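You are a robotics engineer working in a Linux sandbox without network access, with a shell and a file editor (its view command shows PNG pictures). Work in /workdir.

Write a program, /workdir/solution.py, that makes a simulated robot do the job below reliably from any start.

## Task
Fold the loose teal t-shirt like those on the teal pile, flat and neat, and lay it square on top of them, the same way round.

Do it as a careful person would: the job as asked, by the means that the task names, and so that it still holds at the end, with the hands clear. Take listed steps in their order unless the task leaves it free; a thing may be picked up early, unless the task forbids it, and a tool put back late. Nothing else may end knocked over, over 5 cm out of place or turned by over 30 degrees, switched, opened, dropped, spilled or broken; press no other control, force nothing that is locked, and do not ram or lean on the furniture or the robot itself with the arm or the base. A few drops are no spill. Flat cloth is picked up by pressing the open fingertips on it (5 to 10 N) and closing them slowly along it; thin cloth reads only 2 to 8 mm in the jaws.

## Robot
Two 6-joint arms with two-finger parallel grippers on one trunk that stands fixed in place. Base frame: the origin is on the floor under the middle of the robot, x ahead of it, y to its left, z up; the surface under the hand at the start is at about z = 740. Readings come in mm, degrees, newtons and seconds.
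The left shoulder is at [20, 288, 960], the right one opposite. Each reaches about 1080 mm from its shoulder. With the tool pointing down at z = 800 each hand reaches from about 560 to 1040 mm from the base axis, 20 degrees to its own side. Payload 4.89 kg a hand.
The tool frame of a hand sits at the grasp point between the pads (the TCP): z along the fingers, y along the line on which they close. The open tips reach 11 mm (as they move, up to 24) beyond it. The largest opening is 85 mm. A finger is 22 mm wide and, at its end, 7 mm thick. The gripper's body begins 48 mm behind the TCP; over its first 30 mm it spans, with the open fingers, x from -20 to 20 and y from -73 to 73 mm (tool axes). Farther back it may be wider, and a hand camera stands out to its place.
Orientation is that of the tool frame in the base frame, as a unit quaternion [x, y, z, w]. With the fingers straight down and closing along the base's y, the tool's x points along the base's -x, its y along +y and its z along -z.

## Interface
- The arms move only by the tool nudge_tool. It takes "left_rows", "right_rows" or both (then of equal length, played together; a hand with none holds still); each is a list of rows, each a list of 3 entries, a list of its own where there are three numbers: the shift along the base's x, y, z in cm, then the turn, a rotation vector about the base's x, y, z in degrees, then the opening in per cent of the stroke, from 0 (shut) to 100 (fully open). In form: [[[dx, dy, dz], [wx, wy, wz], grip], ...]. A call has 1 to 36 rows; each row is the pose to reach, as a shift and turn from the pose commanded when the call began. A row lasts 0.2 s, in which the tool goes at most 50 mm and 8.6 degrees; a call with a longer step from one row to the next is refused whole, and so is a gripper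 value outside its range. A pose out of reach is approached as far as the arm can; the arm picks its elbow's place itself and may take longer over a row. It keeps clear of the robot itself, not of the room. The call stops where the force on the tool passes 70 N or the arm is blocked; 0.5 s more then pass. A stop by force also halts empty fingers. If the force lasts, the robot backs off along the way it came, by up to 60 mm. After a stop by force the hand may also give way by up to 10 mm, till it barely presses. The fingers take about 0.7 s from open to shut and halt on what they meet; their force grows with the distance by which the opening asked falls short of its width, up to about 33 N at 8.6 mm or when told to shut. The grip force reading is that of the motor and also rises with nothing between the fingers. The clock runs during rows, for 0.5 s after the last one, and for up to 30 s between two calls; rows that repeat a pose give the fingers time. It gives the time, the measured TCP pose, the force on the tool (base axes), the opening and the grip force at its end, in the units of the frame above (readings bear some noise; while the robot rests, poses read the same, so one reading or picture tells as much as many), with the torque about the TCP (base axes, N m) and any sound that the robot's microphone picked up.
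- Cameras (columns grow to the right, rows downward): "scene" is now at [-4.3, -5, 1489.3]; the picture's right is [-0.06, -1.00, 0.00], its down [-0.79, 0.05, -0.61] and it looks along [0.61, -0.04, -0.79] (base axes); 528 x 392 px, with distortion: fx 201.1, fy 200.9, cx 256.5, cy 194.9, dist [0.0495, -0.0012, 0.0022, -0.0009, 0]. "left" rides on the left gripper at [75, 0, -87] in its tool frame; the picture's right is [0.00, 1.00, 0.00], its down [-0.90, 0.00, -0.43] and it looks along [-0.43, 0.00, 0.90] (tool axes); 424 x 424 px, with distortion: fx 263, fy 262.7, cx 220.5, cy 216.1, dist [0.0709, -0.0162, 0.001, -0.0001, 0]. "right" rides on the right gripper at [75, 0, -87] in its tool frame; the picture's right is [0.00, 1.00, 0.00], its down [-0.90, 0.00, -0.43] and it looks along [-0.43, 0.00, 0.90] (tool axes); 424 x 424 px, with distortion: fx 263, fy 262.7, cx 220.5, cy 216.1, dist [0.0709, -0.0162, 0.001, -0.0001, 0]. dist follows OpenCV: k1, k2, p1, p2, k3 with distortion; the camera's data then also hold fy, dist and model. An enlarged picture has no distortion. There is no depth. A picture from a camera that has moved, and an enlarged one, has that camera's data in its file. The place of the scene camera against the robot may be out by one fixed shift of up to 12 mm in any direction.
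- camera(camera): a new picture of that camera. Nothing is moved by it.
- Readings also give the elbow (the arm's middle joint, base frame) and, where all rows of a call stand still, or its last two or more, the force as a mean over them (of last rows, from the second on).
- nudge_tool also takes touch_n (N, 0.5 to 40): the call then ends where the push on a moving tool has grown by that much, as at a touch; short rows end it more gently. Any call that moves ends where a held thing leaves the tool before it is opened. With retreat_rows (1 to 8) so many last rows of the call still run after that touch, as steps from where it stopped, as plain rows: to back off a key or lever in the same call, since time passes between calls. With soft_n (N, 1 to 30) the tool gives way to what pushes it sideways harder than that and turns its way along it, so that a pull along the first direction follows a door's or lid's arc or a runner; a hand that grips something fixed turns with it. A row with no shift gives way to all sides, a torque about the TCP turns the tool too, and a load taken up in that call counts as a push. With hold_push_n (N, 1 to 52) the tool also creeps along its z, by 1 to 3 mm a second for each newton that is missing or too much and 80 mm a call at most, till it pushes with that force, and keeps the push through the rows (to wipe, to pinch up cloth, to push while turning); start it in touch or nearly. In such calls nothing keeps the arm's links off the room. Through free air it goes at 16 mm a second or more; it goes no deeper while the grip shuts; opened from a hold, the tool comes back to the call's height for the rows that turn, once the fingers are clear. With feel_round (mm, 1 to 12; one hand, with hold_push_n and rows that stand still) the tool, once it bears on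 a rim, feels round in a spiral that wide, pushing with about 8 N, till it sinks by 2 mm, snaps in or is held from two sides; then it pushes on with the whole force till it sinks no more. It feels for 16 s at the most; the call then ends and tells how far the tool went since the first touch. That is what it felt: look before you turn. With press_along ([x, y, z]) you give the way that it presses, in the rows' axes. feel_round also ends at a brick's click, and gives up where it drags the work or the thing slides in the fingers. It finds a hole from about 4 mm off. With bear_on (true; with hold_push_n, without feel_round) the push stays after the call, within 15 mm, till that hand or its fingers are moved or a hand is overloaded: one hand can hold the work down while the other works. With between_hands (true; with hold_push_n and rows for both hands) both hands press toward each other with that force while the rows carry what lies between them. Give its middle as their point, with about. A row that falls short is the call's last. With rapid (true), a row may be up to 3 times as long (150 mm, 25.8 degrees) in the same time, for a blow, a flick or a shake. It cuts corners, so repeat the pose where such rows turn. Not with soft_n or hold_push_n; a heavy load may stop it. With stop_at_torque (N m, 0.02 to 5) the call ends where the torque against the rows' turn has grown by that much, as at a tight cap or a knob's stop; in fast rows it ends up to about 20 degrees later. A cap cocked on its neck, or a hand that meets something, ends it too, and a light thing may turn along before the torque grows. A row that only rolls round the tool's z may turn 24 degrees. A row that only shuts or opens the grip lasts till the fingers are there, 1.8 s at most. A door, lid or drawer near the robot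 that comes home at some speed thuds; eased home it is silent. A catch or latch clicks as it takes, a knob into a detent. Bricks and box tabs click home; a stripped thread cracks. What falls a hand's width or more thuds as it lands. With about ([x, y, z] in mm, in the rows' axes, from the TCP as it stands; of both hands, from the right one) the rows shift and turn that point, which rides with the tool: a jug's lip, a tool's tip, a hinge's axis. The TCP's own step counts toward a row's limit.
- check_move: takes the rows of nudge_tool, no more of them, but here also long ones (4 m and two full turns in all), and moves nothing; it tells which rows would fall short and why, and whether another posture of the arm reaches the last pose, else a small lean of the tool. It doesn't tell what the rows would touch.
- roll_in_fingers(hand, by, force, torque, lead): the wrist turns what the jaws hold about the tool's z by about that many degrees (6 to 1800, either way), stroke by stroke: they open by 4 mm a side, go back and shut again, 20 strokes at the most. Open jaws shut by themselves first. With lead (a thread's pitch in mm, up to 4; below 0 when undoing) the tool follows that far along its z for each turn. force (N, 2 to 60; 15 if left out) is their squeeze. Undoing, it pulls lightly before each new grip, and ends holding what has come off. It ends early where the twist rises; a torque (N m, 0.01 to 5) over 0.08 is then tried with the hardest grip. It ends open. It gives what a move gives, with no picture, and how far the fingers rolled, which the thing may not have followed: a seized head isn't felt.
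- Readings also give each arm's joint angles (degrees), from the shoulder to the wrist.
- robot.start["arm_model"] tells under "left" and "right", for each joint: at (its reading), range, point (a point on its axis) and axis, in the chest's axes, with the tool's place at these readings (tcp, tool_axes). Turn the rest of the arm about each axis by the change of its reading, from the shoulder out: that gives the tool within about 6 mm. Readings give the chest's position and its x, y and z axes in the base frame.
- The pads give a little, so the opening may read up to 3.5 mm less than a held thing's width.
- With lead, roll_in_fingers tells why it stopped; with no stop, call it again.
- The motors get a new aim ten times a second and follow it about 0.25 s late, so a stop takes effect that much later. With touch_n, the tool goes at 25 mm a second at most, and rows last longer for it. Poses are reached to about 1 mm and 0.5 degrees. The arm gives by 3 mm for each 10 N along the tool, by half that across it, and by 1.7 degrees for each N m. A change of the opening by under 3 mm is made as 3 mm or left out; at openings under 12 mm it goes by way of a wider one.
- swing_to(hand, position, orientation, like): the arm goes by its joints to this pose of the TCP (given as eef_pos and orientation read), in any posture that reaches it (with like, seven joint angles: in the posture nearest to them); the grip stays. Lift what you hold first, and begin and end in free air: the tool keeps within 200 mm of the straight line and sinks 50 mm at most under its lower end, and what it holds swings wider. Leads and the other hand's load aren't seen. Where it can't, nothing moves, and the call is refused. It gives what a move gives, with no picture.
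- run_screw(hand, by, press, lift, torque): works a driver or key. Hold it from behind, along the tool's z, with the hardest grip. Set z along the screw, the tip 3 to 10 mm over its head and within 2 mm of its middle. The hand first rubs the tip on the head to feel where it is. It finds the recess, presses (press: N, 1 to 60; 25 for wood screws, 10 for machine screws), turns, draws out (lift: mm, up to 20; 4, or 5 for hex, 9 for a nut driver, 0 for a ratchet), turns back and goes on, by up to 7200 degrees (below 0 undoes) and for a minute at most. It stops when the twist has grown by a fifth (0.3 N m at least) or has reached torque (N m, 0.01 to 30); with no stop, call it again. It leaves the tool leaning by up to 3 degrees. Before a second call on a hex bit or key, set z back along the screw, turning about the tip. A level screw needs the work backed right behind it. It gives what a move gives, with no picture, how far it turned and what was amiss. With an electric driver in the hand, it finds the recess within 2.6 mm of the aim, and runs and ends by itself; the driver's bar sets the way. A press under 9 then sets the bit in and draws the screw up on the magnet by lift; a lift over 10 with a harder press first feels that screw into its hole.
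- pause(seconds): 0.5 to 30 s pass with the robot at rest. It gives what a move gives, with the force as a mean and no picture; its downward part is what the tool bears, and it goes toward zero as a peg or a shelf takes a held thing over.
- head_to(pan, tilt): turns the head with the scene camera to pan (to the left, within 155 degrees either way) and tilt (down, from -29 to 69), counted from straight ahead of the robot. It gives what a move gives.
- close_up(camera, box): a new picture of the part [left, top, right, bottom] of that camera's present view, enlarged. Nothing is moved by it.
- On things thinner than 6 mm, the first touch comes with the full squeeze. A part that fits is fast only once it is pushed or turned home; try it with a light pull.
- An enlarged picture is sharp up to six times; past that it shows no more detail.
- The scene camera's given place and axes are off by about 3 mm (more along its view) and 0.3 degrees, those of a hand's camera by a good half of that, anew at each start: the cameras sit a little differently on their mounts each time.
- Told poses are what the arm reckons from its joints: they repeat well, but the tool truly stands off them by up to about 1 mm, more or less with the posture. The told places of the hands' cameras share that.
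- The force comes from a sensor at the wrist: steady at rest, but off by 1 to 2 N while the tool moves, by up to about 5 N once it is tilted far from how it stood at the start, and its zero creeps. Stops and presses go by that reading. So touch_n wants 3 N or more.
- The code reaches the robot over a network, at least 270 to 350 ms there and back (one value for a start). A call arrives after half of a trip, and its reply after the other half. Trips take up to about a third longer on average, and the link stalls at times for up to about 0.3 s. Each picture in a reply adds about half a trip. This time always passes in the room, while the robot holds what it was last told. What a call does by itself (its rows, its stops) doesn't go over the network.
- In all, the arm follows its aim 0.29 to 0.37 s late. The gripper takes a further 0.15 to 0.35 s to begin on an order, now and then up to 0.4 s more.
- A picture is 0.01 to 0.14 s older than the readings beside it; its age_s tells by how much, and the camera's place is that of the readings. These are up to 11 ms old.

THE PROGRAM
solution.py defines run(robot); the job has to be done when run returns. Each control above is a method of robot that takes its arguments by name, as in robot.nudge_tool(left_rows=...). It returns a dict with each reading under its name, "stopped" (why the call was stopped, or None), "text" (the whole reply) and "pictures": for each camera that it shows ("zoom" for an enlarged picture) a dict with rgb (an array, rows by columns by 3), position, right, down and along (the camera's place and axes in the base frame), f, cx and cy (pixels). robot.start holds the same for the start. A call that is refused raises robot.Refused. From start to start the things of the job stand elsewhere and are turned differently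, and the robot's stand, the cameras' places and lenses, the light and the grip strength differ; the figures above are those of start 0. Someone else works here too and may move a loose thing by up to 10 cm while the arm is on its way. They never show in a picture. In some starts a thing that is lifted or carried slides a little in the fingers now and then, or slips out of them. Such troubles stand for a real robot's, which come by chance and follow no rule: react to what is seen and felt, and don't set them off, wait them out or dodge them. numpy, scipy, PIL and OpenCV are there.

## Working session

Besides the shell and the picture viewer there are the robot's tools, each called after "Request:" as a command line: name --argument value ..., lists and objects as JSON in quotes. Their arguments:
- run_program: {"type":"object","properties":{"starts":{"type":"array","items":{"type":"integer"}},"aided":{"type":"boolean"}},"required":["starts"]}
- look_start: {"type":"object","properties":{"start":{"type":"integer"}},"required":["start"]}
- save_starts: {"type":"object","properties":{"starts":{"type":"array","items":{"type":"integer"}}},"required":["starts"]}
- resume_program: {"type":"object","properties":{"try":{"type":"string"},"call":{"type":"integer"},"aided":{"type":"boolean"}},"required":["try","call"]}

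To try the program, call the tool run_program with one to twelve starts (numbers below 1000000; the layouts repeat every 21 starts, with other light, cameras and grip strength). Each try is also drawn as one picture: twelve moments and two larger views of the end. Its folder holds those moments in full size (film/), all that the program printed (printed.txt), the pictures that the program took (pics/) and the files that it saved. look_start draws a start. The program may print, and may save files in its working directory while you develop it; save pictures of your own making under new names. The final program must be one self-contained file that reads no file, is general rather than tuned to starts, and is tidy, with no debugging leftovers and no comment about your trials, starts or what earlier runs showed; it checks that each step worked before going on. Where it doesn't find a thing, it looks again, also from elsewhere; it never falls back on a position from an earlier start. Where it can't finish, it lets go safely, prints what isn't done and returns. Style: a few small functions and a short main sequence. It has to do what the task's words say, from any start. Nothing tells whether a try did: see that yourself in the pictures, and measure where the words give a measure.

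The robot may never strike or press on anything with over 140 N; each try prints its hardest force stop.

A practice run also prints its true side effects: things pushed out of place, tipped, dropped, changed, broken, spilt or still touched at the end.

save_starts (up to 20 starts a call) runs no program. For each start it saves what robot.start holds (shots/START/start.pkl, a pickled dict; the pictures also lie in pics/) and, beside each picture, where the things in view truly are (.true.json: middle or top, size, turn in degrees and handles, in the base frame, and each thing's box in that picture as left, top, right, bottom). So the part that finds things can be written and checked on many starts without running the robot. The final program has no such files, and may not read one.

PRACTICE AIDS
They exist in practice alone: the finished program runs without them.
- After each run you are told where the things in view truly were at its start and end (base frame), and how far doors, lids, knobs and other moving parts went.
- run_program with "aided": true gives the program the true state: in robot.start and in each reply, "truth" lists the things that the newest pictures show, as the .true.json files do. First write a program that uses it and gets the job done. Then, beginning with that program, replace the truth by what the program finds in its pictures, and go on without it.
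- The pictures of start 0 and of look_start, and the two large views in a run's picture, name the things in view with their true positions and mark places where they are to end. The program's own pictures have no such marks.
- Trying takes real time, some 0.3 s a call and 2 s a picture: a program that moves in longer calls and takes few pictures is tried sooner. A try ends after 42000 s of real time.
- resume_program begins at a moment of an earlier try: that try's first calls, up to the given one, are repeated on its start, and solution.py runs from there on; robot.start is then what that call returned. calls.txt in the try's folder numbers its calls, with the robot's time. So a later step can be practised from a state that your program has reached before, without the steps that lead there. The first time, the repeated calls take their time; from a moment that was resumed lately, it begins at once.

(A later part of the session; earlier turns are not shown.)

```bash
cd /workdir/dev && ls -la && wc -l core.py && cat build.py && diff core.py core_v17.py && echo same
```

```text
total 1280
drwxr-xr-x 3 agent agent  4096 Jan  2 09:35 .
drwxr-xr-x 7 agent agent  4096 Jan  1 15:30 ..
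drwxr-xr-x 2 agent agent  4096 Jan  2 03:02 __pycache__
-rw-r--r-- 1 agent agent  2310 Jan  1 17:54 build.py
-rw-r--r-- 1 agent agent 64443 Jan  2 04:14 core.py
-rw-r--r-- 1 agent agent 55625 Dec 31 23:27 core_v10.py
-rw-r--r-- 1 agent agent 58259 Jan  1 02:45 core_v11.py
-rw-r--r-- 1 agent agent 60672 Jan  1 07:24 core_v12.py
-rw-r--r-- 1 agent agent 61999 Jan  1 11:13 core_v13.py
-rw-r--r-- 1 agent agent 62097 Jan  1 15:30 core_v14.py
-rw-r--r-- 1 agent agent 62325 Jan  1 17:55 core_v15.py
-rw-r--r-- 1 agent agent 63600 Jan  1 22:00 core_v16.py
-rw-r--r-- 1 agent agent 64443 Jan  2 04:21 core_v17.py
-rw-r--r-- 1 agent agent 64081 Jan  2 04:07 core_v17a.py
-rw-r--r-- 1 agent agent 37147 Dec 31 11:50 core_v5.py
-rw-r--r-- 1 agent agent 45054 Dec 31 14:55 core_v6.py
-rw-r--r-- 1 agent agent 52534 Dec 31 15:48 core_v8.py
-rw-r--r-- 1 agent agent 54255 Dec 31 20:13 core_v9.py
-rw-r--r-- 1 agent agent   864 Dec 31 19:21 crop.py
-rw-r--r-- 1 agent agent  3292 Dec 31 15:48 devrun.py
-rw-r--r-- 1 agent agent  5361 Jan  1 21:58 e10.py
-rw-r--r-- 1 agent agent  2700 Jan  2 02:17 e11.py
-rw-r--r-- 1 agent agent  1585 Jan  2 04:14 e12.py
-rw-r--r-- 1 agent agent  1266 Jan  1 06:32 e3.py
-rw-r--r-- 1 agent agent  9540 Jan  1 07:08 e4.py
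-rw-r--r-- 1 agent agent 10342 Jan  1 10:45 e5.py
-rw-r--r-- 1 agent agent  2524 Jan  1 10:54 e6.py
-rw-r--r-- 1 agent agent  1978 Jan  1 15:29 e7.py
-rw-r--r-- 1 agent agent  3101 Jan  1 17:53 e8.py
-rw-r--r-- 1 agent agent   920 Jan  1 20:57 e9.py
-rw-r--r-- 1 agent agent   641 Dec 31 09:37 edit.py
-rw-r--r-- 1 agent agent  1815 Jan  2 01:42 end.py
-rw-r--r-- 1 agent agent  1051 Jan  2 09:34 ends.py
-rw-r--r-- 1 agent agent  2960 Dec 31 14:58 exp1.py
-rw-r--r-- 1 agent agent 62087 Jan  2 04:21 final.py
-rw-r--r-- 1 agent agent 62087 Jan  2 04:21 final_v17.py
-rw-r--r-- 1 agent agent  1052 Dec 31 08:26 geo.py
-rw-r--r-- 1 agent agent  1256 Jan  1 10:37 hang.py
-rw-r--r-- 1 agent agent  2496 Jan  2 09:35 kreplay.py
-rw-r--r-- 1 agent agent  3960 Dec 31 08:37 lib.py
-rw-r--r-- 1 agent agent   158 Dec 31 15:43 m.sh
-rw-r--r-- 1 agent agent  2035 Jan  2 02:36 mc.py
-rw-r--r-- 1 agent agent  2300 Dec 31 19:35 meas.py
-rw-r--r-- 1 agent agent  8234 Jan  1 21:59 mock.py
-rw-r--r-- 1 agent agent  1117 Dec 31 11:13 mont.py
-rw-r--r-- 1 agent agent   760 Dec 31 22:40 own.py
-rw-r--r-- 1 agent agent   624 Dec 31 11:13 pick.py
-rw-r--r-- 1 agent agent     0 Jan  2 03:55 queue.txt
-rw-r--r-- 1 agent agent   660 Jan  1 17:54 replay.py
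-rw-r--r-- 1 agent agent  2455 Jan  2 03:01 rs.py
-rw-r--r-- 1 agent agent   499 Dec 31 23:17 segv.py
-rw-r--r-- 1 agent agent  1020 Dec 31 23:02 skew.py
-rw-r--r-- 1 agent agent 60787 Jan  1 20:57 solution_015.py
-rw-r--r-- 1 agent agent  1259 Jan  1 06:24 stages.py
-rw-r--r-- 1 agent agent   769 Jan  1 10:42 sv.py
-rw-r--r-- 1 agent agent  1120 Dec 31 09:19 t1.py
-rw-r--r-- 1 agent agent   946 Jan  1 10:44 t10.py
-rw-r--r-- 1 agent agent   683 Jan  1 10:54 t11.py
-rw-r--r-- 1 agent agent   617 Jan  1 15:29 t12.py
-rw-r--r-- 1 agent agent  1169 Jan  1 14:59 t13.py
-rw-r--r-- 1 agent agent   722 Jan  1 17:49 t14.py
-rw-r--r-- 1 agent agent  1579 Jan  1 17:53 t15.py
-rw-r--r-- 1 agent agent  1411 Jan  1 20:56 t16.py
-rw-r--r-- 1 agent agent   733 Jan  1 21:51 t17.py
-rw-r--r-- 1 agent agent  1255 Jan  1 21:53 t18.py
-rw-r--r-- 1 agent agent   786 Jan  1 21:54 t19.py
-rw-r--r-- 1 agent agent  1050 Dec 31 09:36 t2.py
-rw-r--r-- 1 agent agent  1356 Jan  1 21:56 t20.py
-rw-r--r-- 1 agent agent  1694 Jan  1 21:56 t21.py
-rw-r--r-- 1 agent agent  1201 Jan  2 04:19 t22.py
-rw-r--r-- 1 agent agent  1648 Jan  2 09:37 t23.py
-rw-r--r-- 1 agent agent  1210 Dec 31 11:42 t3.py
-rw-r--r-- 1 agent agent   599 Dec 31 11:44 t4.py
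-rw-r--r-- 1 agent agent  1042 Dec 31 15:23 t5.py
-rw-r--r-- 1 agent agent  1217 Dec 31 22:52 t6.py
-rw-r--r-- 1 agent agent  1288 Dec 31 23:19 t7.py
-rw-r--r-- 1 agent agent   971 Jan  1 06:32 t8.py
-rw-r--r-- 1 agent agent  1007 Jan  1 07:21 t9.py
-rw-r--r-- 1 agent agent  1718 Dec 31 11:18 topv.py
-rw-r--r-- 1 agent agent  1718 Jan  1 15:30 variants.py
1316 core.py
"""build.py [rec]: core.py without its trace hook -> /workdir/solution.py (rec: with a recorder of the replies appended)"""
import ast,sys,re
src=open('/workdir/dev/core.py').read(); lines=src.split('\n'); drop=set()
for n in ast.walk(ast.parse(src)):
    if isinstance(n,ast.FunctionDef) and n.name=='trace': drop|=set(range(n.lineno-1,n.end_lineno+2))
    if isinstance(n,ast.Expr) and isinstance(n.value,ast.Call) and getattr(n.value.func,'id','')=='trace': drop|=set(range(n.lineno-1,n.end_lineno))
out='\n'.join(l for i,l in enumerate(lines) if i not in drop)
tree=ast.parse(out); assert 'trace' not in out
used={n.id for n in ast.walk(tree) if isinstance(n,ast.Name) and isinstance(n.ctx,ast.Load)}|{n.attr for n in ast.walk(tree) if isinstance(n,ast.Attribute)}
for f in ast.walk(tree):
    if isinstance(f,ast.FunctionDef):
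        st={n.id for n in ast.walk(f) if isinstance(n,ast.Name) and isinstance(n.ctx,ast.Store)}|{a.arg for a in f.args.args}
        ld={n.id for n in ast.walk(f) if isinstance(n,ast.Name) and isinstance(n.ctx,ast.Load)}
        if st-ld-{'_'}: print('unused in',f.name,st-ld-{'_'})
        if f.name not in used and f.name not in('run','__init__'): print('unused function',f.name)
for n in tree.body:
    if isinstance(n,ast.Assign):
        for t in ast.walk(n):
            if isinstance(t,ast.Name) and isinstance(t.ctx,ast.Store) and t.id not in used: print('unused global',t.id)
open('/workdir/dev/final.py','w').write(out)
if 'rec' in sys.argv:
    out+='''

_run = run


def run(robot):
    import pickle
    file = open("replies.pkl", "wb")

    class Recorder:
        start, Refused = robot.start, robot.Refused

        def __getattr__(self, name):
            def call(**arguments):
                try:
                    reply = getattr(robot, name)(**arguments)
                except robot.Refused as refusal:
                    pickle.dump((name, arguments, str(refusal)), file)
                    raise
                pickle.dump((name, arguments, dict(reply)), file)
                file.flush()
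                return reply
            return call

    pickle.dump(dict(robot.start), file)
    _run(Recorder())
    file.close()
'''
open('/workdir/solution.py','w').write(out); print(len(out.split('\n')),'lines, longest',max(map(len,out.split('\n'))))
same
```

```bash
cd /workdir && sed -n 1,420p solution.py
```

```text
"""Unfold the loose t-shirt, fold it like those on the pile and lay it on top of them.

Lengths are in mm and angles in degrees, in the robot's base frame. A hand's pose is the
vector [x, y, z, lean toward x, lean toward y, yaw, opening].
"""
from collections import namedtuple
from contextlib import suppress
from functools import partial
from itertools import product

import cv2
import numpy as np
from scipy import ndimage
from scipy.spatial import cKDTree
from scipy.spatial.transform import Rotation

SIDE = {"left": 1, "right": -1}
OTHER = {"left": "right", "right": "left"}
DOWN = Rotation.from_quat([0, 1, 0, 0])
STROKE = 85.0
GRIP_DEPTH = 18.0
EMPTY = 1.0
TABLE_Z = 740.0
PILE_Z, STACK_Z = TABLE_Z + 37, TABLE_Z + 57
CELL = 2.5
ATTEMPTS, PATIENCE = 8, 750

# The shirt's pattern: (along, across), along counted from the collar toward the hem.
LENGTH, HALF_BODY = 700.0, 232.0
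CUFF = np.array([190.0, 365.0])
HALF_OUTLINE = np.array([[30, 0], [26, 45], [12, 77], [26, 91], [69, 210], CUFF, [309, 283], [289, 240], [LENGTH, HALF_BODY]])
OUTLINE = np.vstack([HALF_OUTLINE, HALF_OUTLINE[:0:-1] * [1, -1]])
FOLD, CROSS_FOLD = 129.0, 399.0
SHOULDER_HOLD, HEM_HOLD, CORNER_HOLD = np.array([[53, 126], [LENGTH - 19, 150], [LENGTH - 16, HALF_BODY - 25]])
HANG = CUFF[1] + FOLD + 52

# A folded shirt: (along, across), along counted from its middle toward the collar.
HALF_FOLDED = np.array([[153, 0], [155, 45], [168, 72], [152, 90], [146, 138], [-179, 138]])
FOLDED = np.vstack([HALF_FOLDED, HALF_FOLDED[:0:-1] * [1, -1]])
PILE_SIZE, PRINT_WIDTH = np.array([372.0, 286.0]), 178.0
NARROW_HOLD, WIDE_HOLD, HOLD_DEPTH = 126.0, 146.0, 20.0
CARRY_Z, RELEASE_Z = PILE_Z + 369, PILE_Z + 26

Table = namedtuple("Table", "near far right left")


class Trouble(Exception):
    """A step did not work."""


class Slip(Trouble):
    """The cloth left a hand."""


# ---------------------------------------------------------------- plane geometry

def unit(angle):
    return np.array([np.cos(np.radians(angle)), np.sin(np.radians(angle))])


def bearing(vector):
    return np.degrees(np.arctan2(vector[1], vector[0]))


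def wrap(angle, period=360):
    return (angle + period / 2) % period - period / 2


def box(start, end, width):
    return np.array([[start, -width / 2], [end, -width / 2], [end, width / 2], [start, width / 2]])


class Frame(namedtuple("Frame", "origin angle")):
    """A place and direction on the table."""

    @property
    def axes(self):
        return np.array([unit(self.angle), unit(self.angle + 90)])

    def world(self, points):
        return np.asarray(points) @ self.axes + self.origin

    def local(self, points):
        return (np.asarray(points) - self.origin) @ self.axes.T

    def moved(self, to, turn=0):
        return Frame(self.world(to), self.angle + turn)


def distance(frame, other):
    return np.linalg.norm(frame.origin - other.origin)


# ---------------------------------------------------------------- arm model

def pose(xy, z, lean=(0, 0), yaw=0, opening=0):
    return np.array([xy[0], xy[1], z, lean[0], lean[1], yaw, opening], float)


def rotation(poses):
    zero = np.zeros_like(poses[..., 0])
    lean = Rotation.from_rotvec(np.stack([poses[..., 4], -poses[..., 3], zero], -1), degrees=True)
    return lean * Rotation.from_rotvec(np.stack([zero, zero, poses[..., 5]], -1), degrees=True) * DOWN


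def shoulder(hand):
    return np.array([60.0, 420.0 * SIDE[hand], 960.0])


def arm_shape(hand, poses):
    """For each pose: whether the joints reach it, and spheres (middles, radii) that cover the arm."""
    side, base, up = SIDE[hand], shoulder(hand), np.array([0, 0, 1.0])
    tcp, gap = poses[:, :3], poses[:, 6:] / 2
    tx, ty, tz = np.moveaxis(rotation(poses).as_matrix(), -1, 0)
    wrist = tcp - 242 * tz
    out = wrist - base
    radius = np.hypot(out[:, 0], out[:, 1])
    heading = np.arctan2(out[:, 1], out[:, 0]) + side * np.arcsin(131 / np.maximum(radius, 131))
    ahead = np.stack([np.cos(heading), np.sin(heading), 0 * heading], -1)
    inward = side * np.cross(ahead, up)
    link = side * np.cross(inward, tz)
    bend = np.linalg.norm(link, axis=1)
    link /= np.maximum(bend, 1e-6)[:, None]
    forward, rise = ((out - 100 * link) * ahead).sum(1), (out - 100 * link)[:, 2]
    span = np.hypot(forward, rise)
    pitch = np.arctan2(forward, rise) - np.arccos(np.clip((span ** 2 + 425 ** 2 - 392 ** 2) / (850 * span), -1, 1))
    elbow = base + 425 * (np.sin(pitch)[:, None] * ahead + np.cos(pitch)[:, None] * up)
    roll = np.degrees(np.arctan2(-(ty * link).sum(1), -(tx * link).sum(1)))
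    unwound = abs(roll - poses[:, 5] + np.degrees(heading)) < 120
    reached = (radius > 190) & (span > 170) & (span < 800) & (bend > 0.35) & (abs(roll) < 168) & unwound
    knuckle = wrist - 100 * link
    parts = [(base - 100 * up + 0 * tcp, base + 10 * up, 70, 3), (base + 60 * inward, base + 165 * inward, 74, 3),
             (base + 138 * inward, elbow + 138 * inward, 58, 11), (elbow, elbow + 165 * inward, 74, 4),
             (elbow, knuckle - 127 * inward, 48, 11), (knuckle - 145 * inward, knuckle, 50, 5),
             (knuckle - 25 * link, wrist, 50, 4), (wrist - 28 * tz, tcp - 90 * tz, 47, 6),
             (tcp - 97 * tz + 45 * tx, tcp - 100 * tz + 81 * tx, 24, 2)]
    for finger in (ty, -ty):
        parts += [(tcp - 70 * tz + (40 + 0.35 * gap) * finger, tcp - 38 * tz + (16 + gap) * finger, 21, 3),
                  (tcp - 20 * tz + (6 + gap) * finger, tcp + (8 - gap / 4) * tz + (4 + gap) * finger, 14, 3)]
    middles = [a + (b - a) * t for a, b, _, count in parts for t in np.linspace(0, 1, count)]
    return reached, np.stack(middles, 1), np.array([r for _, _, r, count in parts for _ in range(count)], float)


def least_gap(middles, radii, others, other_radii):
    square = (middles ** 2).sum(-1)[:, :, None] + (others ** 2).sum(-1)[:, None] - 2 * middles @ others.transpose(0, 2, 1)
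    return (np.sqrt(np.maximum(square, 0)) - radii[:, None] - other_radii).min((1, 2))


def allowed(hand, poses, table):
    """Which poses the arm reaches while clear of the table and of what stands around it."""
    reached, middles, radii = arm_shape(hand, poses)
    x, y, z = np.moveaxis(middles, -1, 0)
    over_table = (x + radii > table.near) & (radii > 22) & (radii < 60)
    hits = over_table & (z - radii < TABLE_Z + 18)
    hits |= over_table & (y + radii > table.left + 110) & (z - radii < np.where(x > table.near + 380, 1060, 810))
    hits |= (y - radii < table.right + 12) | (x + radii > table.far - 15)
    hits |= (np.hypot(x + 30, y) < radii + 110) | ((x - radii < 205) & (z - radii < 790))
    return reached & ~hits.any(1) & (least_gap(middles[:, :12], radii[:12], middles[:, 32:], radii[32:]) > 35)


def arm_gap(hand, poses, other_pose):
    """For each pose, the free distance to the other arm."""
    return least_gap(*arm_shape(hand, poses)[1:], *arm_shape(OTHER[hand], other_pose[None])[1:])


LEANS = np.array([tilt * unit(way) for tilt in range(6, 98, 6) for way in range(0, 360, 20)])


def leaned(hand, wanted, table, other_pose=None, beyond=0):
    """The pose with the least extra lean that brings the TCP, or a point beyond it, to the place; or None."""
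    for extra in (np.zeros((1, 2)), LEANS[:72], LEANS[72:]):
        poses = np.tile(wanted, (len(extra), 1))
        poses[:, 3:5] += extra
        poses[:, :3] -= rotation(poses).apply([0, 0, beyond])
        poses = poses[allowed(hand, poses, table)]
        if len(poses) and other_pose is not None:
            poses = poses[arm_gap(hand, poses, other_pose) > 25]
        if len(poses):
            return poses[0]
    return None


def grip_point(hand_pose):
    return hand_pose[:3] + rotation(hand_pose).apply([0, 0, GRIP_DEPTH])


def steps_between(start, goal, speed):
    """Rows of poses that lead both hands in a straight line from their start to their goal."""
    count = int(np.ceil(max(max(np.linalg.norm((goal[h] - start[h])[:3]) / (0.2 * speed), np.linalg.norm((goal[h] - start[h])[3:6]) / 8,
                                np.degrees((rotation(goal[h]) * rotation(start[h]).inv()).magnitude()) / 7.5, 1) for h in SIDE)))
    return [{h: start[h] + (goal[h] - start[h]) * i / count for h in SIDE} for i in range(1, count + 1)]


def tip_reach(opening):
    """How far the fingertips stand beyond the TCP."""
    return 24 - 57 * (1 - np.sqrt(1 - (max(opening / 2 - 5, 0) / 57) ** 2))


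# ---------------------------------------------------------------- robot

class Rig:
    """The robot, moved by absolute poses, with what it knows of the table and of where the pile is and belongs."""

    def __init__(self, robot):
        self.robot = robot
        self.readings = dict(robot.start)
        self.holding = set()
        self.poses = {hand: pose((0, 0), 0, opening=self.width(hand)) for hand in SIDE}
        self.note(robot.start)
        self.table = find_table(Sight(robot.start["pictures"]["scene"], self.poses))
        self.pile = self.home = self.pile_under_shirt = None
        self.carried = False

    def width(self, hand):
        return self.readings[hand + "_gripper_width"]

    def note(self, reply):
        self.readings.update(reply)
        for hand, old in self.poses.items():
            turn = Rotation.from_quat(self.readings[hand + "_orientation"])
            along = turn.apply([0, 0, 1])
            lean = np.degrees(np.arccos(np.clip(-along[2], -1, 1))) * unit(bearing(along))
            place = self.readings[hand + "_eef_pos"]
            new = pose(place, place[2], lean, old[5], old[6])
            new[5] -= (rotation(new).inv() * turn).as_rotvec(degrees=True)[2]
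            self.poses[hand] = new

    def shifted(self, hand, by=(0, 0, 0), opening=None):
        new = self.poses[hand].copy()
        new[:3] += by
        new[6] = new[6] if opening is None else opening
        return new

    def plan(self, legs, speed):
        """Rows of poses along straight legs, leaning the tools where the arms need it."""
        rows, now = [], dict(self.poses)
        for leg in legs:
            start, goal = dict(now), {**now, **leg}
            for hand in leg:
                goal[hand] = self.fitted(hand, goal[hand])
            pieces = int(max(np.linalg.norm((goal[h] - start[h])[:3]) for h in leg) // 130) + 1
            for piece in range(1, pieces + 1):
                stop = {h: start[h] + (goal[h] - start[h]) * piece / pieces for h in SIDE}
                for hand in leg:
                    stop[hand] = self.fitted(hand, stop[hand], stop[OTHER[hand]])
                rows += steps_between(now, stop, speed)
                now = stop
        return rows

    def fitted(self, hand, wanted, other_pose=None, beyond=0):
        found = leaned(hand, wanted, self.table, other_pose, beyond)
        if found is None and other_pose is not None:
            found = leaned(hand, wanted, self.table, None, beyond)
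        if found is None:
            raise Trouble(f"the {hand} hand cannot reach {wanted[:3].round()}")
        return found

    def send(self, rows, hands, **options):
        """Send up to 36 rows of absolute poses to the arms; gives why they were stopped, if they were."""
        for hand in hands:
            now, path = self.poses[hand], np.array([row[hand] for row in rows])
            turns = (rotation(path) * rotation(now).inv()).as_rotvec(degrees=True)
            options[hand + "_rows"] = [[((p[:3] - now[:3]) / 10).tolist(), turn.tolist(), float(np.clip(100 * p[6] / STROKE, 0, 100))]
                                       for p, turn in zip(path, turns)]
        reply = self.robot.nudge_tool(**options)
        self.poses.update({hand: rows[-1][hand] for hand in hands})
        self.note(reply)
        stopped = reply["stopped"] or ""
        slipped = "left the tool" in stopped
        lost = {hand for hand in self.holding if self.width(hand) < (1.4 if slipped and hand + " hand" in stopped else EMPTY)}
        self.holding -= lost
        if lost:
            raise Slip(f"the cloth slipped from the {' and '.join(sorted(lost))} hand")
        return "" if slipped else stopped

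    def play(self, rows, hands):
        """Go through any number of rows, passing over a few that fall short on the way."""
        skips = 0
        while rows:
            batch, rows = rows[:36], rows[36:]
            stopped = self.send(batch, hands)
            errors = [max(np.linalg.norm((self.poses[h] - row[h])[:6]) for h in hands) for row in batch]
            if errors[-1] > 15:
                rows, skips = batch[np.argmin(errors) + 1:] + rows, skips + 1
                if stopped or not rows or skips > 6:
                    raise Trouble(f"a move was cut short ({stopped or 'out of reach'})")
                rows = steps_between(self.poses, rows[0], 235) + rows[1:]

    def move(self, *legs, speed=235, rest=0):
        """Go through legs, each a dict of goal poses by hand, and then rest for some rows."""
        rows = self.plan(legs, speed)
        self.play(rows + rows[-1:] * rest, [h for h in SIDE if any(h in leg for leg in legs)])

    def feel(self, leg, force):
        """Go slowly along a short leg till the push or pull has grown by a force."""
        self.send(self.plan([leg], 25)[:36], list(leg), touch_n=force)

    def shut(self, hands, press=None, least=EMPTY):
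        """Close the fingers on cloth, pressing them on the table meanwhile if asked."""
        shares = (1, 0) if press else (0,)
        rows = [{h: self.shifted(h, opening=self.poses[h][6] * share) for h in hands} for share in shares]
        self.send(rows, hands, **({"hold_push_n": press, "press_along": [0, 0, -1]} if press else {}))
        self.holding |= {hand for hand in hands if self.width(hand) >= least}
        return self.holding >= set(hands)

    def picture(self, camera):
        picture = self.robot.camera(camera=camera)["pictures"][camera]
        return Sight(picture, self.poses)


# ---------------------------------------------------------------- seeing

def project(picture, points):
    """Pixel columns and rows of points; far outside the picture for those behind the camera."""
    axes = np.array([picture["right"], picture["down"], picture["along"]], np.float32)
    x, y, depth = np.moveaxis((np.float32(points) - np.float32(picture["position"])) @ axes.T, -1, 0)
    x, y = x / np.maximum(depth, 1), y / np.maximum(depth, 1)
    k1, k2, p1, p2, _ = (float(k) for k in picture.get("dist", np.zeros(5)))
    r2 = np.minimum(x * x + y * y, 4)
    scale = 1 + k1 * r2 + k2 * r2 * r2
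    column = picture["f"] * (x * scale + 2 * p1 * x * y + p2 * (r2 + 2 * x * x)) + picture["cx"]
    row = picture.get("fy", picture["f"]) * (y * scale + p1 * (r2 + 2 * y * y) + 2 * p2 * x * y) + picture["cy"]
    return np.float32(np.where(depth > 1, column, -99)), np.float32(row)


def robot_mask(picture, poses):
    """The pixels that the arms may cover."""
    height, width = picture["rgb"].shape[:2]
    columns, rows = np.meshgrid(np.arange(1.5, width, 4), np.arange(1.5, height, 4))
    x, y = (columns - picture["cx"]) / picture["f"], (rows - picture["cy"]) / picture["f"]
    k1, k2 = picture.get("dist", np.zeros(5))[:2]
    scale = 1
    for _ in range(3):
        r2 = (x * x + y * y) / scale ** 2
        scale = 1 + k1 * r2 + k2 * r2 * r2
    rays = np.stack([x, y, scale], -1) @ np.array([picture["right"], picture["down"], picture["along"]])
    rays = np.float32(rays / np.linalg.norm(rays, axis=-1, keepdims=True))
    covered = np.zeros(x.shape, bool)
    for hand in SIDE:
        _, middles, radii = arm_shape(hand, poses[hand][None])
        offsets = middles[0] - picture["position"]
        square = (offsets ** 2).sum(1) - radii ** 2
        outside = square > 500
        covered |= (rays @ np.float32(offsets[outside].T) > np.sqrt(square[outside])).any(-1)
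    return cv2.resize(np.uint8(covered) * 255, (width, height)) > 40


class Sight:
    """A picture sorted into teal cloth (1), other things (-1) and what the arms hide (0)."""

    def __init__(self, picture, poses):
        self.picture = picture
        red, green, blue = cv2.split(np.log(cv2.GaussianBlur(np.float32(picture["rgb"]), (0, 0), 0.8) + 3))
        free = ~robot_mask(picture, poses)
        teal = (green - red - 0.8 * abs(blue - green - 0.03) > 0.2) & free
        teal = cv2.morphologyEx(np.uint8(teal), cv2.MORPH_OPEN, np.ones((3, 3), np.uint8))
        cloth = ndimage.binary_fill_holes(cv2.morphologyEx(teal, cv2.MORPH_CLOSE, np.ones((5, 5), np.uint8)))
        self.cloth = np.float32(np.where(cloth, 1, -1) * free)
        self.warmth = np.float32(np.where(free, red - blue, np.nan))
        self.orange = np.float32(cloth & free) * np.minimum(red - green, (red - blue) / 1.8)
        self.cream = np.float32(cloth & free & (abs(red - green) < 0.2) & (green > np.median(green[teal > 0]) + 0.45)
                                if teal.any() else teal)

    def at(self, layer, points):
        """The layer's values at a grid of points."""
        return cv2.remap(getattr(self, layer), *project(self.picture, points), cv2.INTER_LINEAR)


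def largest(mask):
    """The largest connected piece of a mask."""
    labels = ndimage.label(mask, np.ones((3,) * mask.ndim))[0]
    return labels == np.bincount(labels.ravel(), minlength=2)[1:].argmax() + 1


def area(mask):
    """The area of a mask on a plan, in cm2."""
    return mask.sum() * CELL ** 2 / 100


def grid(xs, ys, z):
    return np.stack(np.broadcast_arrays(np.float32(xs)[:, None], np.float32(ys)[None], np.float32(z)), -1)


def find_table(sight):
    """The rectangle along whose sides the wood's warm colour changes most."""
    xs, ys = np.arange(100, 1400, 5), np.arange(-1300, 900, 5)
    points = grid(xs, ys, TABLE_Z)
    warmth = np.where(sight.at("cloth", points) < -0.99, sight.at("warmth", points), np.nan)
    along_x = np.nan_to_num(np.clip(np.roll(warmth, 2, 0) - np.roll(warmth, -2, 0), -0.5, 0.5))
    along_y = np.nan_to_num(np.clip(np.roll(warmth, 2, 1) - np.roll(warmth, -2, 1), -0.5, 0.5))
    far, near, sides = along_x.cumsum(1), abs(ndimage.uniform_filter1d(along_x, 9, 1)).cumsum(1), along_y.cumsum(0)
    best = (0, None)
    for depth in range(140, 149, 2):
        ends = near[:-depth] + far[depth:]
        side = sides[depth:] - sides[:-depth]
        for width in range(238, 250, 2):
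            score = ends[:, width:] - ends[:, :-width] + side[:, width:] - side[:, :-width] - 0.6 * width
            i, j = np.unravel_index(score.argmax(), score.shape)
            if best[1] is None or score[i, j] > best[0]:
                best = (score[i, j], Table(xs[i], xs[i + depth], ys[j], ys[j + width]))
    return best[1]


class Plan:
    """What some pictures show on a level plane over the table."""

    def __init__(self, sights, table, z, agree=False):
        self.corner = np.array([table.near - 100.0, table.right - 20.0])
        self.points = grid(np.arange(self.corner[0], table.far + 60, CELL),
                           np.arange(self.corner[1], table.left + 130, CELL), z)
        self.sights = sights
        votes = np.array([sight.at("cloth", self.points) for sight in sights])
        nearness = np.array([((self.points - np.float32(s.picture["position"])) ** 2).sum(-1) / 1e5 for s in sights]) ** -4
        self.weights = abs(votes) * nearness + 1e-12
        self.weights /= self.weights.sum(0)
        vote = (votes * self.weights).sum(0)
        self.bare = (votes < -0.3).any(0) if agree else vote < -0.05
        self.cloth = (vote > 0.05) & ~self.bare

    def spots(self, layer, least=0.5):
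```

```bash
cd /workdir/dev && sed -n 420,860p core.py
```

```text
        self.weights = abs(votes) * nearness + 1e-12
        self.weights /= self.weights.sum(0)
        vote = (votes * self.weights).sum(0)
        self.bare = (votes < -0.3).any(0) if agree else vote < -0.05
        self.cloth = (vote > 0.05) & ~self.bare

    def spots(self, layer, least=0.5):
        """Where a colour of the print shows."""
        return sum(s.at(layer, self.points) * w for s, w in zip(self.sights, self.weights)) > least

    def places(self, mask):
        return np.argwhere(mask) * CELL + self.corner

    def inside(self, polygon, margin=0):
        cells = np.int32(np.round((np.asarray(polygon) - self.corner)[:, ::-1] / CELL))
        mask = cv2.fillPoly(np.zeros(self.cloth.shape, np.uint8), [cells], 1)
        if margin:
            cv2.polylines(mask, [cells], True, int(margin > 0), int(2 * abs(margin) / CELL))
        return mask > 0

    def leave_out(self, polygon, margin):
        """Forget the cloth within a polygon, and all but the largest piece outside it."""
        self.cloth = largest(self.cloth & ~self.inside(polygon, margin))
        return self

    def rim(self):
        """Where the cloth is seen to end."""
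        return self.cloth & ~ndimage.binary_erosion(self.cloth) & ndimage.binary_dilation(self.bare, iterations=2)

    def edge(self):
        return self.places(self.rim())

    def fit(self, outline, frame, scales=(60, 40, 25, 15, 10, 8), edge=None):
        """Move a frame till the outline, given in that frame, lies on the cloth's edge."""
        samples, normals = [], []
        for a, b in zip(outline, np.roll(outline, -1, 0)):
            count = int(np.linalg.norm(b - a) // 3) + 1
            samples += list(np.linspace(a, b, count, endpoint=False))
            normals += [unit(bearing(b - a) + 90)] * count
        samples, normals, edge = np.array(samples), np.array(normals), self.edge() if edge is None else edge
        tree, middle = cKDTree(samples), samples.mean(0)
        for scale in np.repeat(scales, 3):
            seen = frame.local(edge)
            off, nearest = tree.query(seen)
            normal, arm = normals[nearest], seen - middle
            slopes = np.c_[normal, (arm[:, 0] * normal[:, 1] - arm[:, 1] * normal[:, 0]) / 200]
            weighted = slopes.T / (1 + (off / scale) ** 2) ** 2
            step = np.linalg.solve(weighted @ slopes + np.eye(3), weighted @ ((seen - samples[nearest]) * normal).sum(1))
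            frame = Frame(frame.world(middle + step[:2]), frame.angle + np.degrees(step[2] / 200))
            frame = Frame(frame.world(-middle), frame.angle)
        return frame

    def rim_along(self, polygon, margin):
        """Where the cloth is seen to end close to a polygon's sides."""
        return self.places(self.rim() & self.inside(polygon, margin) & ~self.inside(polygon, -margin))

    def misfit(self, polygon, margin):
        """The area of cloth well outside a polygon and of bare ground well inside it."""
        return area(self.cloth & ~self.inside(polygon, margin) | self.bare & self.inside(polygon, -margin))


def find_prints(plan):
    """For each print that shows whole, the frame of a folded shirt that bears it."""
    labels = ndimage.label(ndimage.binary_closing(plan.spots("orange", 0.27), iterations=3))[0]
    cream, found = plan.places(plan.spots("cream")), []
    for label in np.flatnonzero(np.bincount(labels.ravel())[1:] * CELL ** 2 > 3500) + 1:
        field = plan.places(ndimage.binary_fill_holes(labels == label))
        middle = field.mean(0)
        up = np.linalg.eigh(np.cov(field.T))[1][:, 0]
        around = cream[np.linalg.norm(cream - middle, axis=1) < 140] - middle
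        up = up if (around @ up).sum() < 0 else -up
        found.append(Frame(middle + 18 * up, bearing(up)))
    return found


def print_near(plan, expected, radius):
    """The frame of a folded shirt whose print shows within a radius of where it is expected, or None."""
    return next((frame for frame in find_prints(plan) if distance(frame, expected) < radius), None)


def print_width(plan, shirt):
    """How wide a folded shirt's print looks; a pleat makes it narrower."""
    along, across = shirt.local(plan.places(plan.spots("cream"))).T
    across = across[(abs(along - 10) < 50) & (abs(across) < 110)]
    return np.ptp(np.percentile(across, [2, 98])) if len(across) else 0


def find_pile(plan, expected):
    """The pile's frame (at its middle, pointing to the collar), near the expected one if there is one; or None."""
    best = (0.5, None)
    for guess in find_prints(plan):
        if not expected or distance(guess, expected) < 160:
            frame = plan.fit(FOLDED, guess, (20, 12, 8, 5))
            share = len(plan.rim_along(frame.world(FOLDED), 14)) * CELL / (2 * PILE_SIZE.sum())
            trace("pile", guess, frame, share)
            if share > best[0]:
                best = (share, frame)
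    return best[1]


def corner_near(plan, point, inset):
    """Where to pinch the cloth's corner at a point, and the bearing from the corner into the cloth."""
    cloth = plan.places(plan.cloth)
    inward = bearing(cloth[np.linalg.norm(cloth - point, axis=1) < 50].mean(0) - point)
    return point + inset * unit(inward), inward


def find_tip(plan, pile, expected=None):
    """The point of a heap that sticks out most on the side facing the robot, with room for the fingers beside the pile."""
    depth = ndimage.distance_transform_edt(~plan.bare) * plan.cloth * CELL
    beyond = ndimage.distance_transform_edt(depth < min(32, depth.max() * 0.9)) * CELL
    places = plan.edge()
    score = (beyond - 500 * plan.inside(pile.world(FOLDED), 55))[plan.rim()] - 0.4 * places[:, 0]
    if expected is not None:
        score -= 0.25 * np.maximum(np.linalg.norm(places - expected, axis=1) - 100, 0)
    best = (score > score.max() - 6) & (np.linalg.norm(places - places[score.argmax()], axis=1) < 40)
    return places[best].mean(0)


def find_lowest(sights, top):
    """Where to take the lowest corner of the cloth that hangs from a point, or None."""
    offsets, heights = np.arange(-150, 151, 5), np.arange(PILE_Z + 20, top[2] - 250, 5)
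    points = np.array([grid(top[0] + offsets, top[1] + offsets, z) for z in heights])
    votes = np.array([sight.at("cloth", points.reshape(len(heights), -1, 3)) for sight in sights])
    solid = ((votes > 0.3).sum(0) >= 2) & (votes > -0.3).all(0)
    cloth = points[largest(solid.reshape(points.shape[:3]))]
    if not len(cloth):
        return None
    bottom = cloth[cloth[:, 2] < cloth[:, 2].min() + 6]
    lowest = bottom[np.linalg.norm(bottom - bottom.mean(0), axis=1).argmin()]
    around = cloth[np.linalg.norm(cloth - lowest, axis=1) < 25].mean(0)
    return np.array([*(lowest[:2] + around[:2]) / 2, bottom[:, 2].mean() + 20], float)


def upright_view(sight, poses):
    """The cloth on the upright plane through both hands: 5 mm a cell, downward and from the left hand to the right."""
    left, right = poses["left"][:3], poses["right"][:3]
    line = np.linspace(left, right, int(np.linalg.norm(right - left) / 5))
    drop = np.arange(0, min(left[2], right[2]) - TABLE_Z, 5)
    return sight.at("cloth", line - drop[:, None, None] * [0, 0, 1])


# ---------------------------------------------------------------- basic acts

def parked(*hands):
    return {hand: pose((440, 400 * SIDE[hand]), 1150, opening=STROKE) for hand in hands}


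def lifted(rig, hands, z):
    """The leg that takes hands straight up to a height, unless they are above it."""
    return {hand: rig.shifted(hand, (0, 0, max(0, z - rig.poses[hand][2]))) for hand in hands}


def viewpoint(hand, target, z=1200):
    """A pose from which the hand's camera looks down at a place on the table."""
    base = shoulder(hand)[:2]
    out = np.asarray(target) - [50, 0] - base
    xy = base + unit(bearing(out)) * np.clip(np.linalg.norm(out), 360, 690 + 0.5 * (1200 - z))
    lean = np.degrees(np.arctan((target - xy + [75, 0]) / (z + 87 - TABLE_Z))) - [12, 0]
    return pose(xy, z, lean, 0, STROKE)


def look(rig, targets, z=1200, first=()):
    """Pictures from the given hands, each brought over its target."""
    rig.move(*first, {hand: viewpoint(hand, target, z) for hand, target in targets.items()})
    return [rig.picture(hand) for hand in targets]


def shirt_plan(rig, sights, height, margin=12):
    """The loose shirt as the pictures show it beside the pile, taken to lie at a height over the table."""
    plan = Plan(sights, rig.table, TABLE_Z + height).leave_out(rig.pile.world(FOLDED), margin)
    if area(plan.cloth) < 25 or plan.rim().sum() < 20:
        raise Trouble("the loose shirt is not in sight")
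    return plan


def pinch_poses(table, hand, xy, yaw, opening, surface=TABLE_Z + 3, slack=30, tilt=0, flips=(0, 180), toe=(0, 0), over=None):
    """Poses with both fingertips on a place, closing across the yaw and leaning along it; the nearest to the wish first.

    The toe is a small lean toward the cloth, which keeps the outer finger on the table beside a thick edge.
    If the cloth is to be carried over a fold line, the wrist must be able to keep its yaw on the other side.
    """
    tilts, turns, flips = (v.ravel() for v in np.meshgrid(range(-48, 49, 6), range(-slack, slack + 1, 10), flips))
    heading = bearing(xy - shoulder(hand)[:2])
    yaws = heading + wrap(yaw + turns + flips - heading)
    ways, closing, reach = unit(yaws).T, unit(yaws + 90).T, tip_reach(opening)
    leans = ways * tilts[:, None] + closing * (closing @ toe)[:, None]
    cosines, sines = unit(tilts)
    poses = np.c_[xy - reach * np.sin(np.radians(leans)), surface + reach * cosines + 11 * abs(sines),
                  leans, yaws, np.full(len(yaws), opening)]
    poses = poses[np.argsort(abs(tilts - tilt) + 0.6 * abs(turns) + 0.05 * abs(yaws))]
    if over:
        onward = bearing(over.world(over.local(xy) * [-1, 1]) - shoulder(hand)[:2])
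        poses = poses[abs(poses[:, 5] - onward - 12 * SIDE[hand]) < 155]
    return poses[allowed(hand, poses, table) & allowed(hand, poses + [0, 0, 70, 0, 0, 0, 0], table)]


def plan_pinch(rig, places, **wishes):
    """A pinching pose for each hand's place, with the arms clear of each other; a wish may be given by hand."""
    choices = {hand: rig.poses[hand][None] for hand in SIDE}
    for hand, place in places.items():
        own = {name: wish[hand] if isinstance(wish, dict) else wish for name, wish in wishes.items()}
        choices[hand] = pinch_poses(rig.table, hand, place, **own)
    first, second = sorted(SIDE, key=lambda hand: len(choices[hand]))
    for chosen in choices[first][:40]:
        clear = choices[second][arm_gap(second, choices[second], chosen) > 25]
        if len(clear):
            return {hand: chosen if hand == first else clear[0] for hand in places}
    raise Trouble("the shirt cannot be reached where it is to be pinched")


def raised(poses, by, opening=None):
    return {hand: np.r_[p[:2], p[2] + by, p[3:6], p[6] if opening is None else opening] for hand, p in poses.items()}


def pinch(rig, poses, above=60, press=7, least=EMPTY):
    """Press the open fingertips on the cloth and close them; tell whether all the hands caught enough."""
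    rig.move(raised(poses, above), raised(poses, 14), raised(poses, 1))
    if rig.shut(list(poses), press, least):
        return True
    rig.holding -= set(poses)
    rig.move(raised(poses, 4), rest=3)
    rig.move(raised(poses, 60))
    return False


def let_go(rig, hands, opening=28):
    """Open the hands; gives the leg that takes them back and up."""
    rig.holding -= set(hands)
    rig.move({hand: rig.shifted(hand, opening=opening) for hand in hands})
    return {hand: rig.shifted(hand, rotation(rig.poses[hand]).apply([0, 0, -50]) + [0, 0, 25]) for hand in hands}


# ---------------------------------------------------------------- opening the shirt out

def free_middle(rig):
    """The y nearest to the robot's middle about which the shirt's length finds room beside the pile."""
    return max(rig.pile.world(FOLDED)[:, 1].max() + 14 + LENGTH / 2, min(0, rig.table.left - LENGTH / 2))


def front_line(table):
    """The x up to which the shirt is laid toward the robot."""
    return max(table.near + 22, 340)


def survey(rig):
    """Look the table over and note where the pile is; gives the loose shirt's plan, or None if it lies on the pile."""
    table = rig.table
    for shift in (0, -110, 110):
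        x = (table.near + table.far) / 2 + shift
        sights = look(rig, {"left": (x, table.left - 380), "right": (x, table.right + 340 + shift / 2)}, 1230)
        rig.pile = find_pile(Plan(sights, table, PILE_Z), rig.pile) or rig.pile
        if rig.pile:
            plan = Plan(sights, table, TABLE_Z + 15, agree=True).leave_out(rig.pile.world(FOLDED), 20)
            trace("survey", area(plan.cloth), plan=plan)
            if area(plan.cloth) > 150:
                return plan
            if rig.carried:
                return None
    raise Trouble("the loose shirt is not in sight" if rig.pile else "the pile is not in sight")


def take_tip(rig, plan):
    """Pinch the part of the loose shirt that sticks out most, with the left hand if it gets there."""
    tip, inset = find_tip(plan, rig.pile), 7
    for attempt in range(6):
        hand = "left" if len(pinch_poses(rig.table, "left", tip, 0, 50, slack=90)) > 10 else "right"
        rig.move({**parked(OTHER[hand]), hand: viewpoint(hand, tip + [30, 0], 1000)})
        plan = shirt_plan(rig, [rig.picture(hand)], 8, 20)
        expected, tip = tip, find_tip(plan, rig.pile, tip)
        place, inward = corner_near(plan, tip, inset)
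        poses = pinch_poses(rig.table, hand, place, inward, 50, slack=90)
        trace("tip", expected, tip, plan=plan, marks=[expected, tip])
        if np.linalg.norm(tip - expected) < 110 + 60 * attempt and len(poses):
            if pinch(rig, plan_pinch(rig, {hand: place}, yaw=inward, opening=50, slack=90), above=130):
                return
            inset += 6
    raise Trouble("the loose shirt could not be picked up")


def hanging_pose(rig, hand):
    """As high as the hand gets over a part of the table that both hands reach."""
    xy = np.array([np.clip(rig.table.near + 200, 600, 680), min(0, rig.table.left - 150)])
    out = xy - shoulder(hand)[:2]
    z = 1060 + np.sqrt(790 ** 2 - (np.sqrt(out @ out - 131 ** 2) - 242) ** 2)
    heading = bearing(out) + 10 * SIDE[hand]
    return pose(xy, z, 90 * unit(heading), heading)


def take_lowest(rig, holder):
    """Let the shirt hang from one hand and take its lowest corner with the other, once that has come to rest."""
    hand, top = OTHER[holder], hanging_pose(rig, holder)
    side = SIDE[hand]
    heading = bearing(top[:2] - shoulder(hand)[:2]) - 12 * side

    def facing(point, away, around=0):
        turned = heading - side * around / 2
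        return pose(point[:2] - away * unit(heading - side * around), point[2], 75 * unit(turned), turned, STROKE)

    def watching(point):
        views = np.array([facing(point, away, around) for away, around in ((230, 42), (220, 28), (200, 14), (180, 0))])
        return views[allowed(hand, views, rig.table).argmax()]

    guess, first, misses = top[:3] + [*20 * unit(top[5]), -720], [lifted(rig, [holder], 1000)], 0
    for attempt in range(7):
        top[5] = hanging_pose(rig, holder)[5] + 35 * SIDE[holder] * ((misses + attempt // 3) % 4)
        rig.move(*first, {holder: top, hand: watching(guess)}, rest=8)
        sights, first = [rig.picture("scene"), rig.picture(hand)], []
        rough = find_lowest(sights, top)
        if rough is None:
            guess[2] = top[2] - (570, 430, 720)[attempt % 3]
            continue
        guess[2] = rough[2]
        rig.move({hand: facing(rough, 130)})
        corner = find_lowest(sights + [rig.picture(hand)], top)
        trace("lowest", rough, corner, truth=True)
        if corner is None or np.linalg.norm(corner - rough) > 50 + 15 * attempt:
            continue
        rig.move({hand: facing(corner, 80)}, {hand: facing(corner, -2 - 12 * (misses % 2))}, speed=160)
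        if rig.shut([hand]):
            trace("took", shoot=[hand], rig=rig, truth=True)
            return
        rig.move({hand: facing(corner, 0)}, {hand: facing(corner, 150)})
        misses += 1
    raise Trouble("the lowest corner of the shirt could not be taken")


def spread_poses(x, middle, span, z, tilt=30):
    return {hand: pose((x, middle + side * span / 2), z, tilt * unit(-50 * side), -50 * side) for hand, side in SIDE.items()}


def hem_hand_of(rig):
    """The hand at the hem and how deep the free sleeve hangs, if the hands hold a hem corner and the opposite cuff."""
    cloth = largest(upright_view(rig.picture("scene"), rig.poses) > 0)
    depths = 5 * (cloth * np.arange(len(cloth))[:, None]).max(0)
    beside, middle = {"left": depths[14:30].mean(), "right": depths[-30:-14].mean()}, np.array_split(depths, 3)[1]
    trace("diagonal", depths[::8], cloth.sum() / 4, beside, middle.mean(), truth=True)
    if middle.mean() < 40:
        rig.holding = {max(beside, key=beside.get)}
        raise Slip("the shirt hangs from one hand only")
    hem_hand = "left" if depths.argmax() < len(depths) / 2 else "right"
    if middle.mean() < 290 or beside[hem_hand] > min(120, beside[OTHER[hem_hand]] - 15):
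        return None
    return hem_hand, depths.max()


def hands_apart(rig):
    return np.linalg.norm((rig.poses["left"] - rig.poses["right"])[:3])


def stretch_out(rig):
    """Bring both hands level over the far part of the table and draw the cloth between them taut."""
    span = hands_apart(rig) + 10
    rig.move(spread_poses(front_line(rig.table) + 490, min(free_middle(rig) / 2, rig.table.left - span / 2), span, 1330))
    rig.feel({hand: rig.shifted(hand, (0, 45 * side, 0)) for hand, side in SIDE.items()}, 3.5)


def hand_over(rig, holder):
    """Leave the shirt hanging from the other hand."""
    span, top = hands_apart(rig), hanging_pose(rig, OTHER[holder])
    level = spread_poses(top[0], top[1], 0.8 * span, 1370, 60)
    under = level[holder].copy()
    under[:3] = top[:3] + np.array([0, 0.42 * SIDE[holder], -0.72]) * span
    rig.move(level, {OTHER[holder]: top, holder: under})
    let_go(rig, [holder], STROKE)
    rig.move(rig.poses, rest=10)


def take_off_pile(rig):
    """Lift a badly laid shirt off the pile, by a shoulder if that can be had, and pass it to the left hand."""
    rig.move(parked("left"))
    for place in ([125, -105], [125, 105], [70, 0], [-60, 0]):
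        poses = pinch_poses(rig.table, "right", rig.pile.world(place), rig.pile.angle, 40, PILE_Z + 8, slack=90)
        if len(poses) and pinch(rig, {"right": poses[0]}, above=90):
            take_lowest(rig, "right")
            hand_over(rig, "right")
            return
    raise Trouble("the shirt could not be taken off the pile")


def pick_up(rig):
    """Find the pile and the shirt, and take the shirt in one hand."""
    plan, rig.pile_under_shirt = survey(rig), None
    rig.note(rig.robot.head_to(pan=float(bearing([700, free_middle(rig) / 2])), tilt=38))
    if plan:
        take_tip(rig, plan)
    else:
        take_off_pile(rig)


def hold_diagonally(rig, holder):
    """Pass the shirt from hand to hand till they hold a hem corner and the opposite cuff; gives what hem_hand_of does."""
    for attempt in range(4):
        if attempt:
            hand_over(rig, holder)
            holder = OTHER[holder]
        take_lowest(rig, holder)
        trace("span", hands_apart(rig))
        if hands_apart(rig) > 630:
            stretch_out(rig)
            held = hem_hand_of(rig)
            if held:
                return held
    raise Trouble("the shirt did not open out")


def take_shoulder(rig, hem_hand, depth):
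    """Lay the hanging sleeve on the table and move the hand at the cuff over to its shoulder; tell whether it holds there."""
    hand, side = OTHER[hem_hand], SIDE[hem_hand]
    x, y = rig.poses[hem_hand][:2]
    laid = spread_poses(front_line(rig.table) + 10, (y + rig.poses[hand][1]) / 2, hands_apart(rig) - 30, 845, 0)
    rig.move(raised(rig.poses, min(depth, 410) - 495), laid)
    cuff = np.array([x - 30, y - 200 * side])
    first = [let_go(rig, [hand], STROKE)]
    for attempt in range(3):
        plan = shirt_plan(rig, look(rig, {hand: cuff - [90, 170 * side]}, 1100, first), 4, 15)
        edge, limit = plan.edge(), cuff[0] - 230
        edge = edge[edge[:, 0] > limit]
        if len(edge) < 100:
            break
        cuff, first = edge[(edge @ unit(33 * side)).argmax()], []
        frame = plan.fit(OUTLINE, Frame(cuff, 133 * side).moved(-CUFF * [1, -side]), edge=edge)
        place = frame.world((SHOULDER_HOLD + [4 * attempt, 0]) * [1, -side])
        share = (plan.rim_along(frame.world(OUTLINE), 10)[:, 0] > limit).sum() / len(edge)
        trace("cuff", cuff - [x, y], frame, share, plan=plan, marks=[cuff, place], outline=frame.world(OUTLINE), truth=True)
        if share < 0.68:
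            break
        if pinch(rig, plan_pinch(rig, {hand: place}, yaw=frame.angle, opening=40, slack=50)):
            return True
    return False


def side_poses(rig, hem_hand, span, x, height, lean=0):
    """Poses that hold the shirt's side level and across the robot, over the free part of the table."""
    middle = free_middle(rig) + 19 * SIDE[hem_hand]
    return {hand: pose((x, middle + side * span / 2), TABLE_Z + height, (lean, 0), 90 * np.sign(rig.poses[hand][5] or 1))
            for hand, side in SIDE.items()}


def hang_by_side(rig, poses):
    """Lift the shirt by a shoulder and the hem and let it come to rest."""
```

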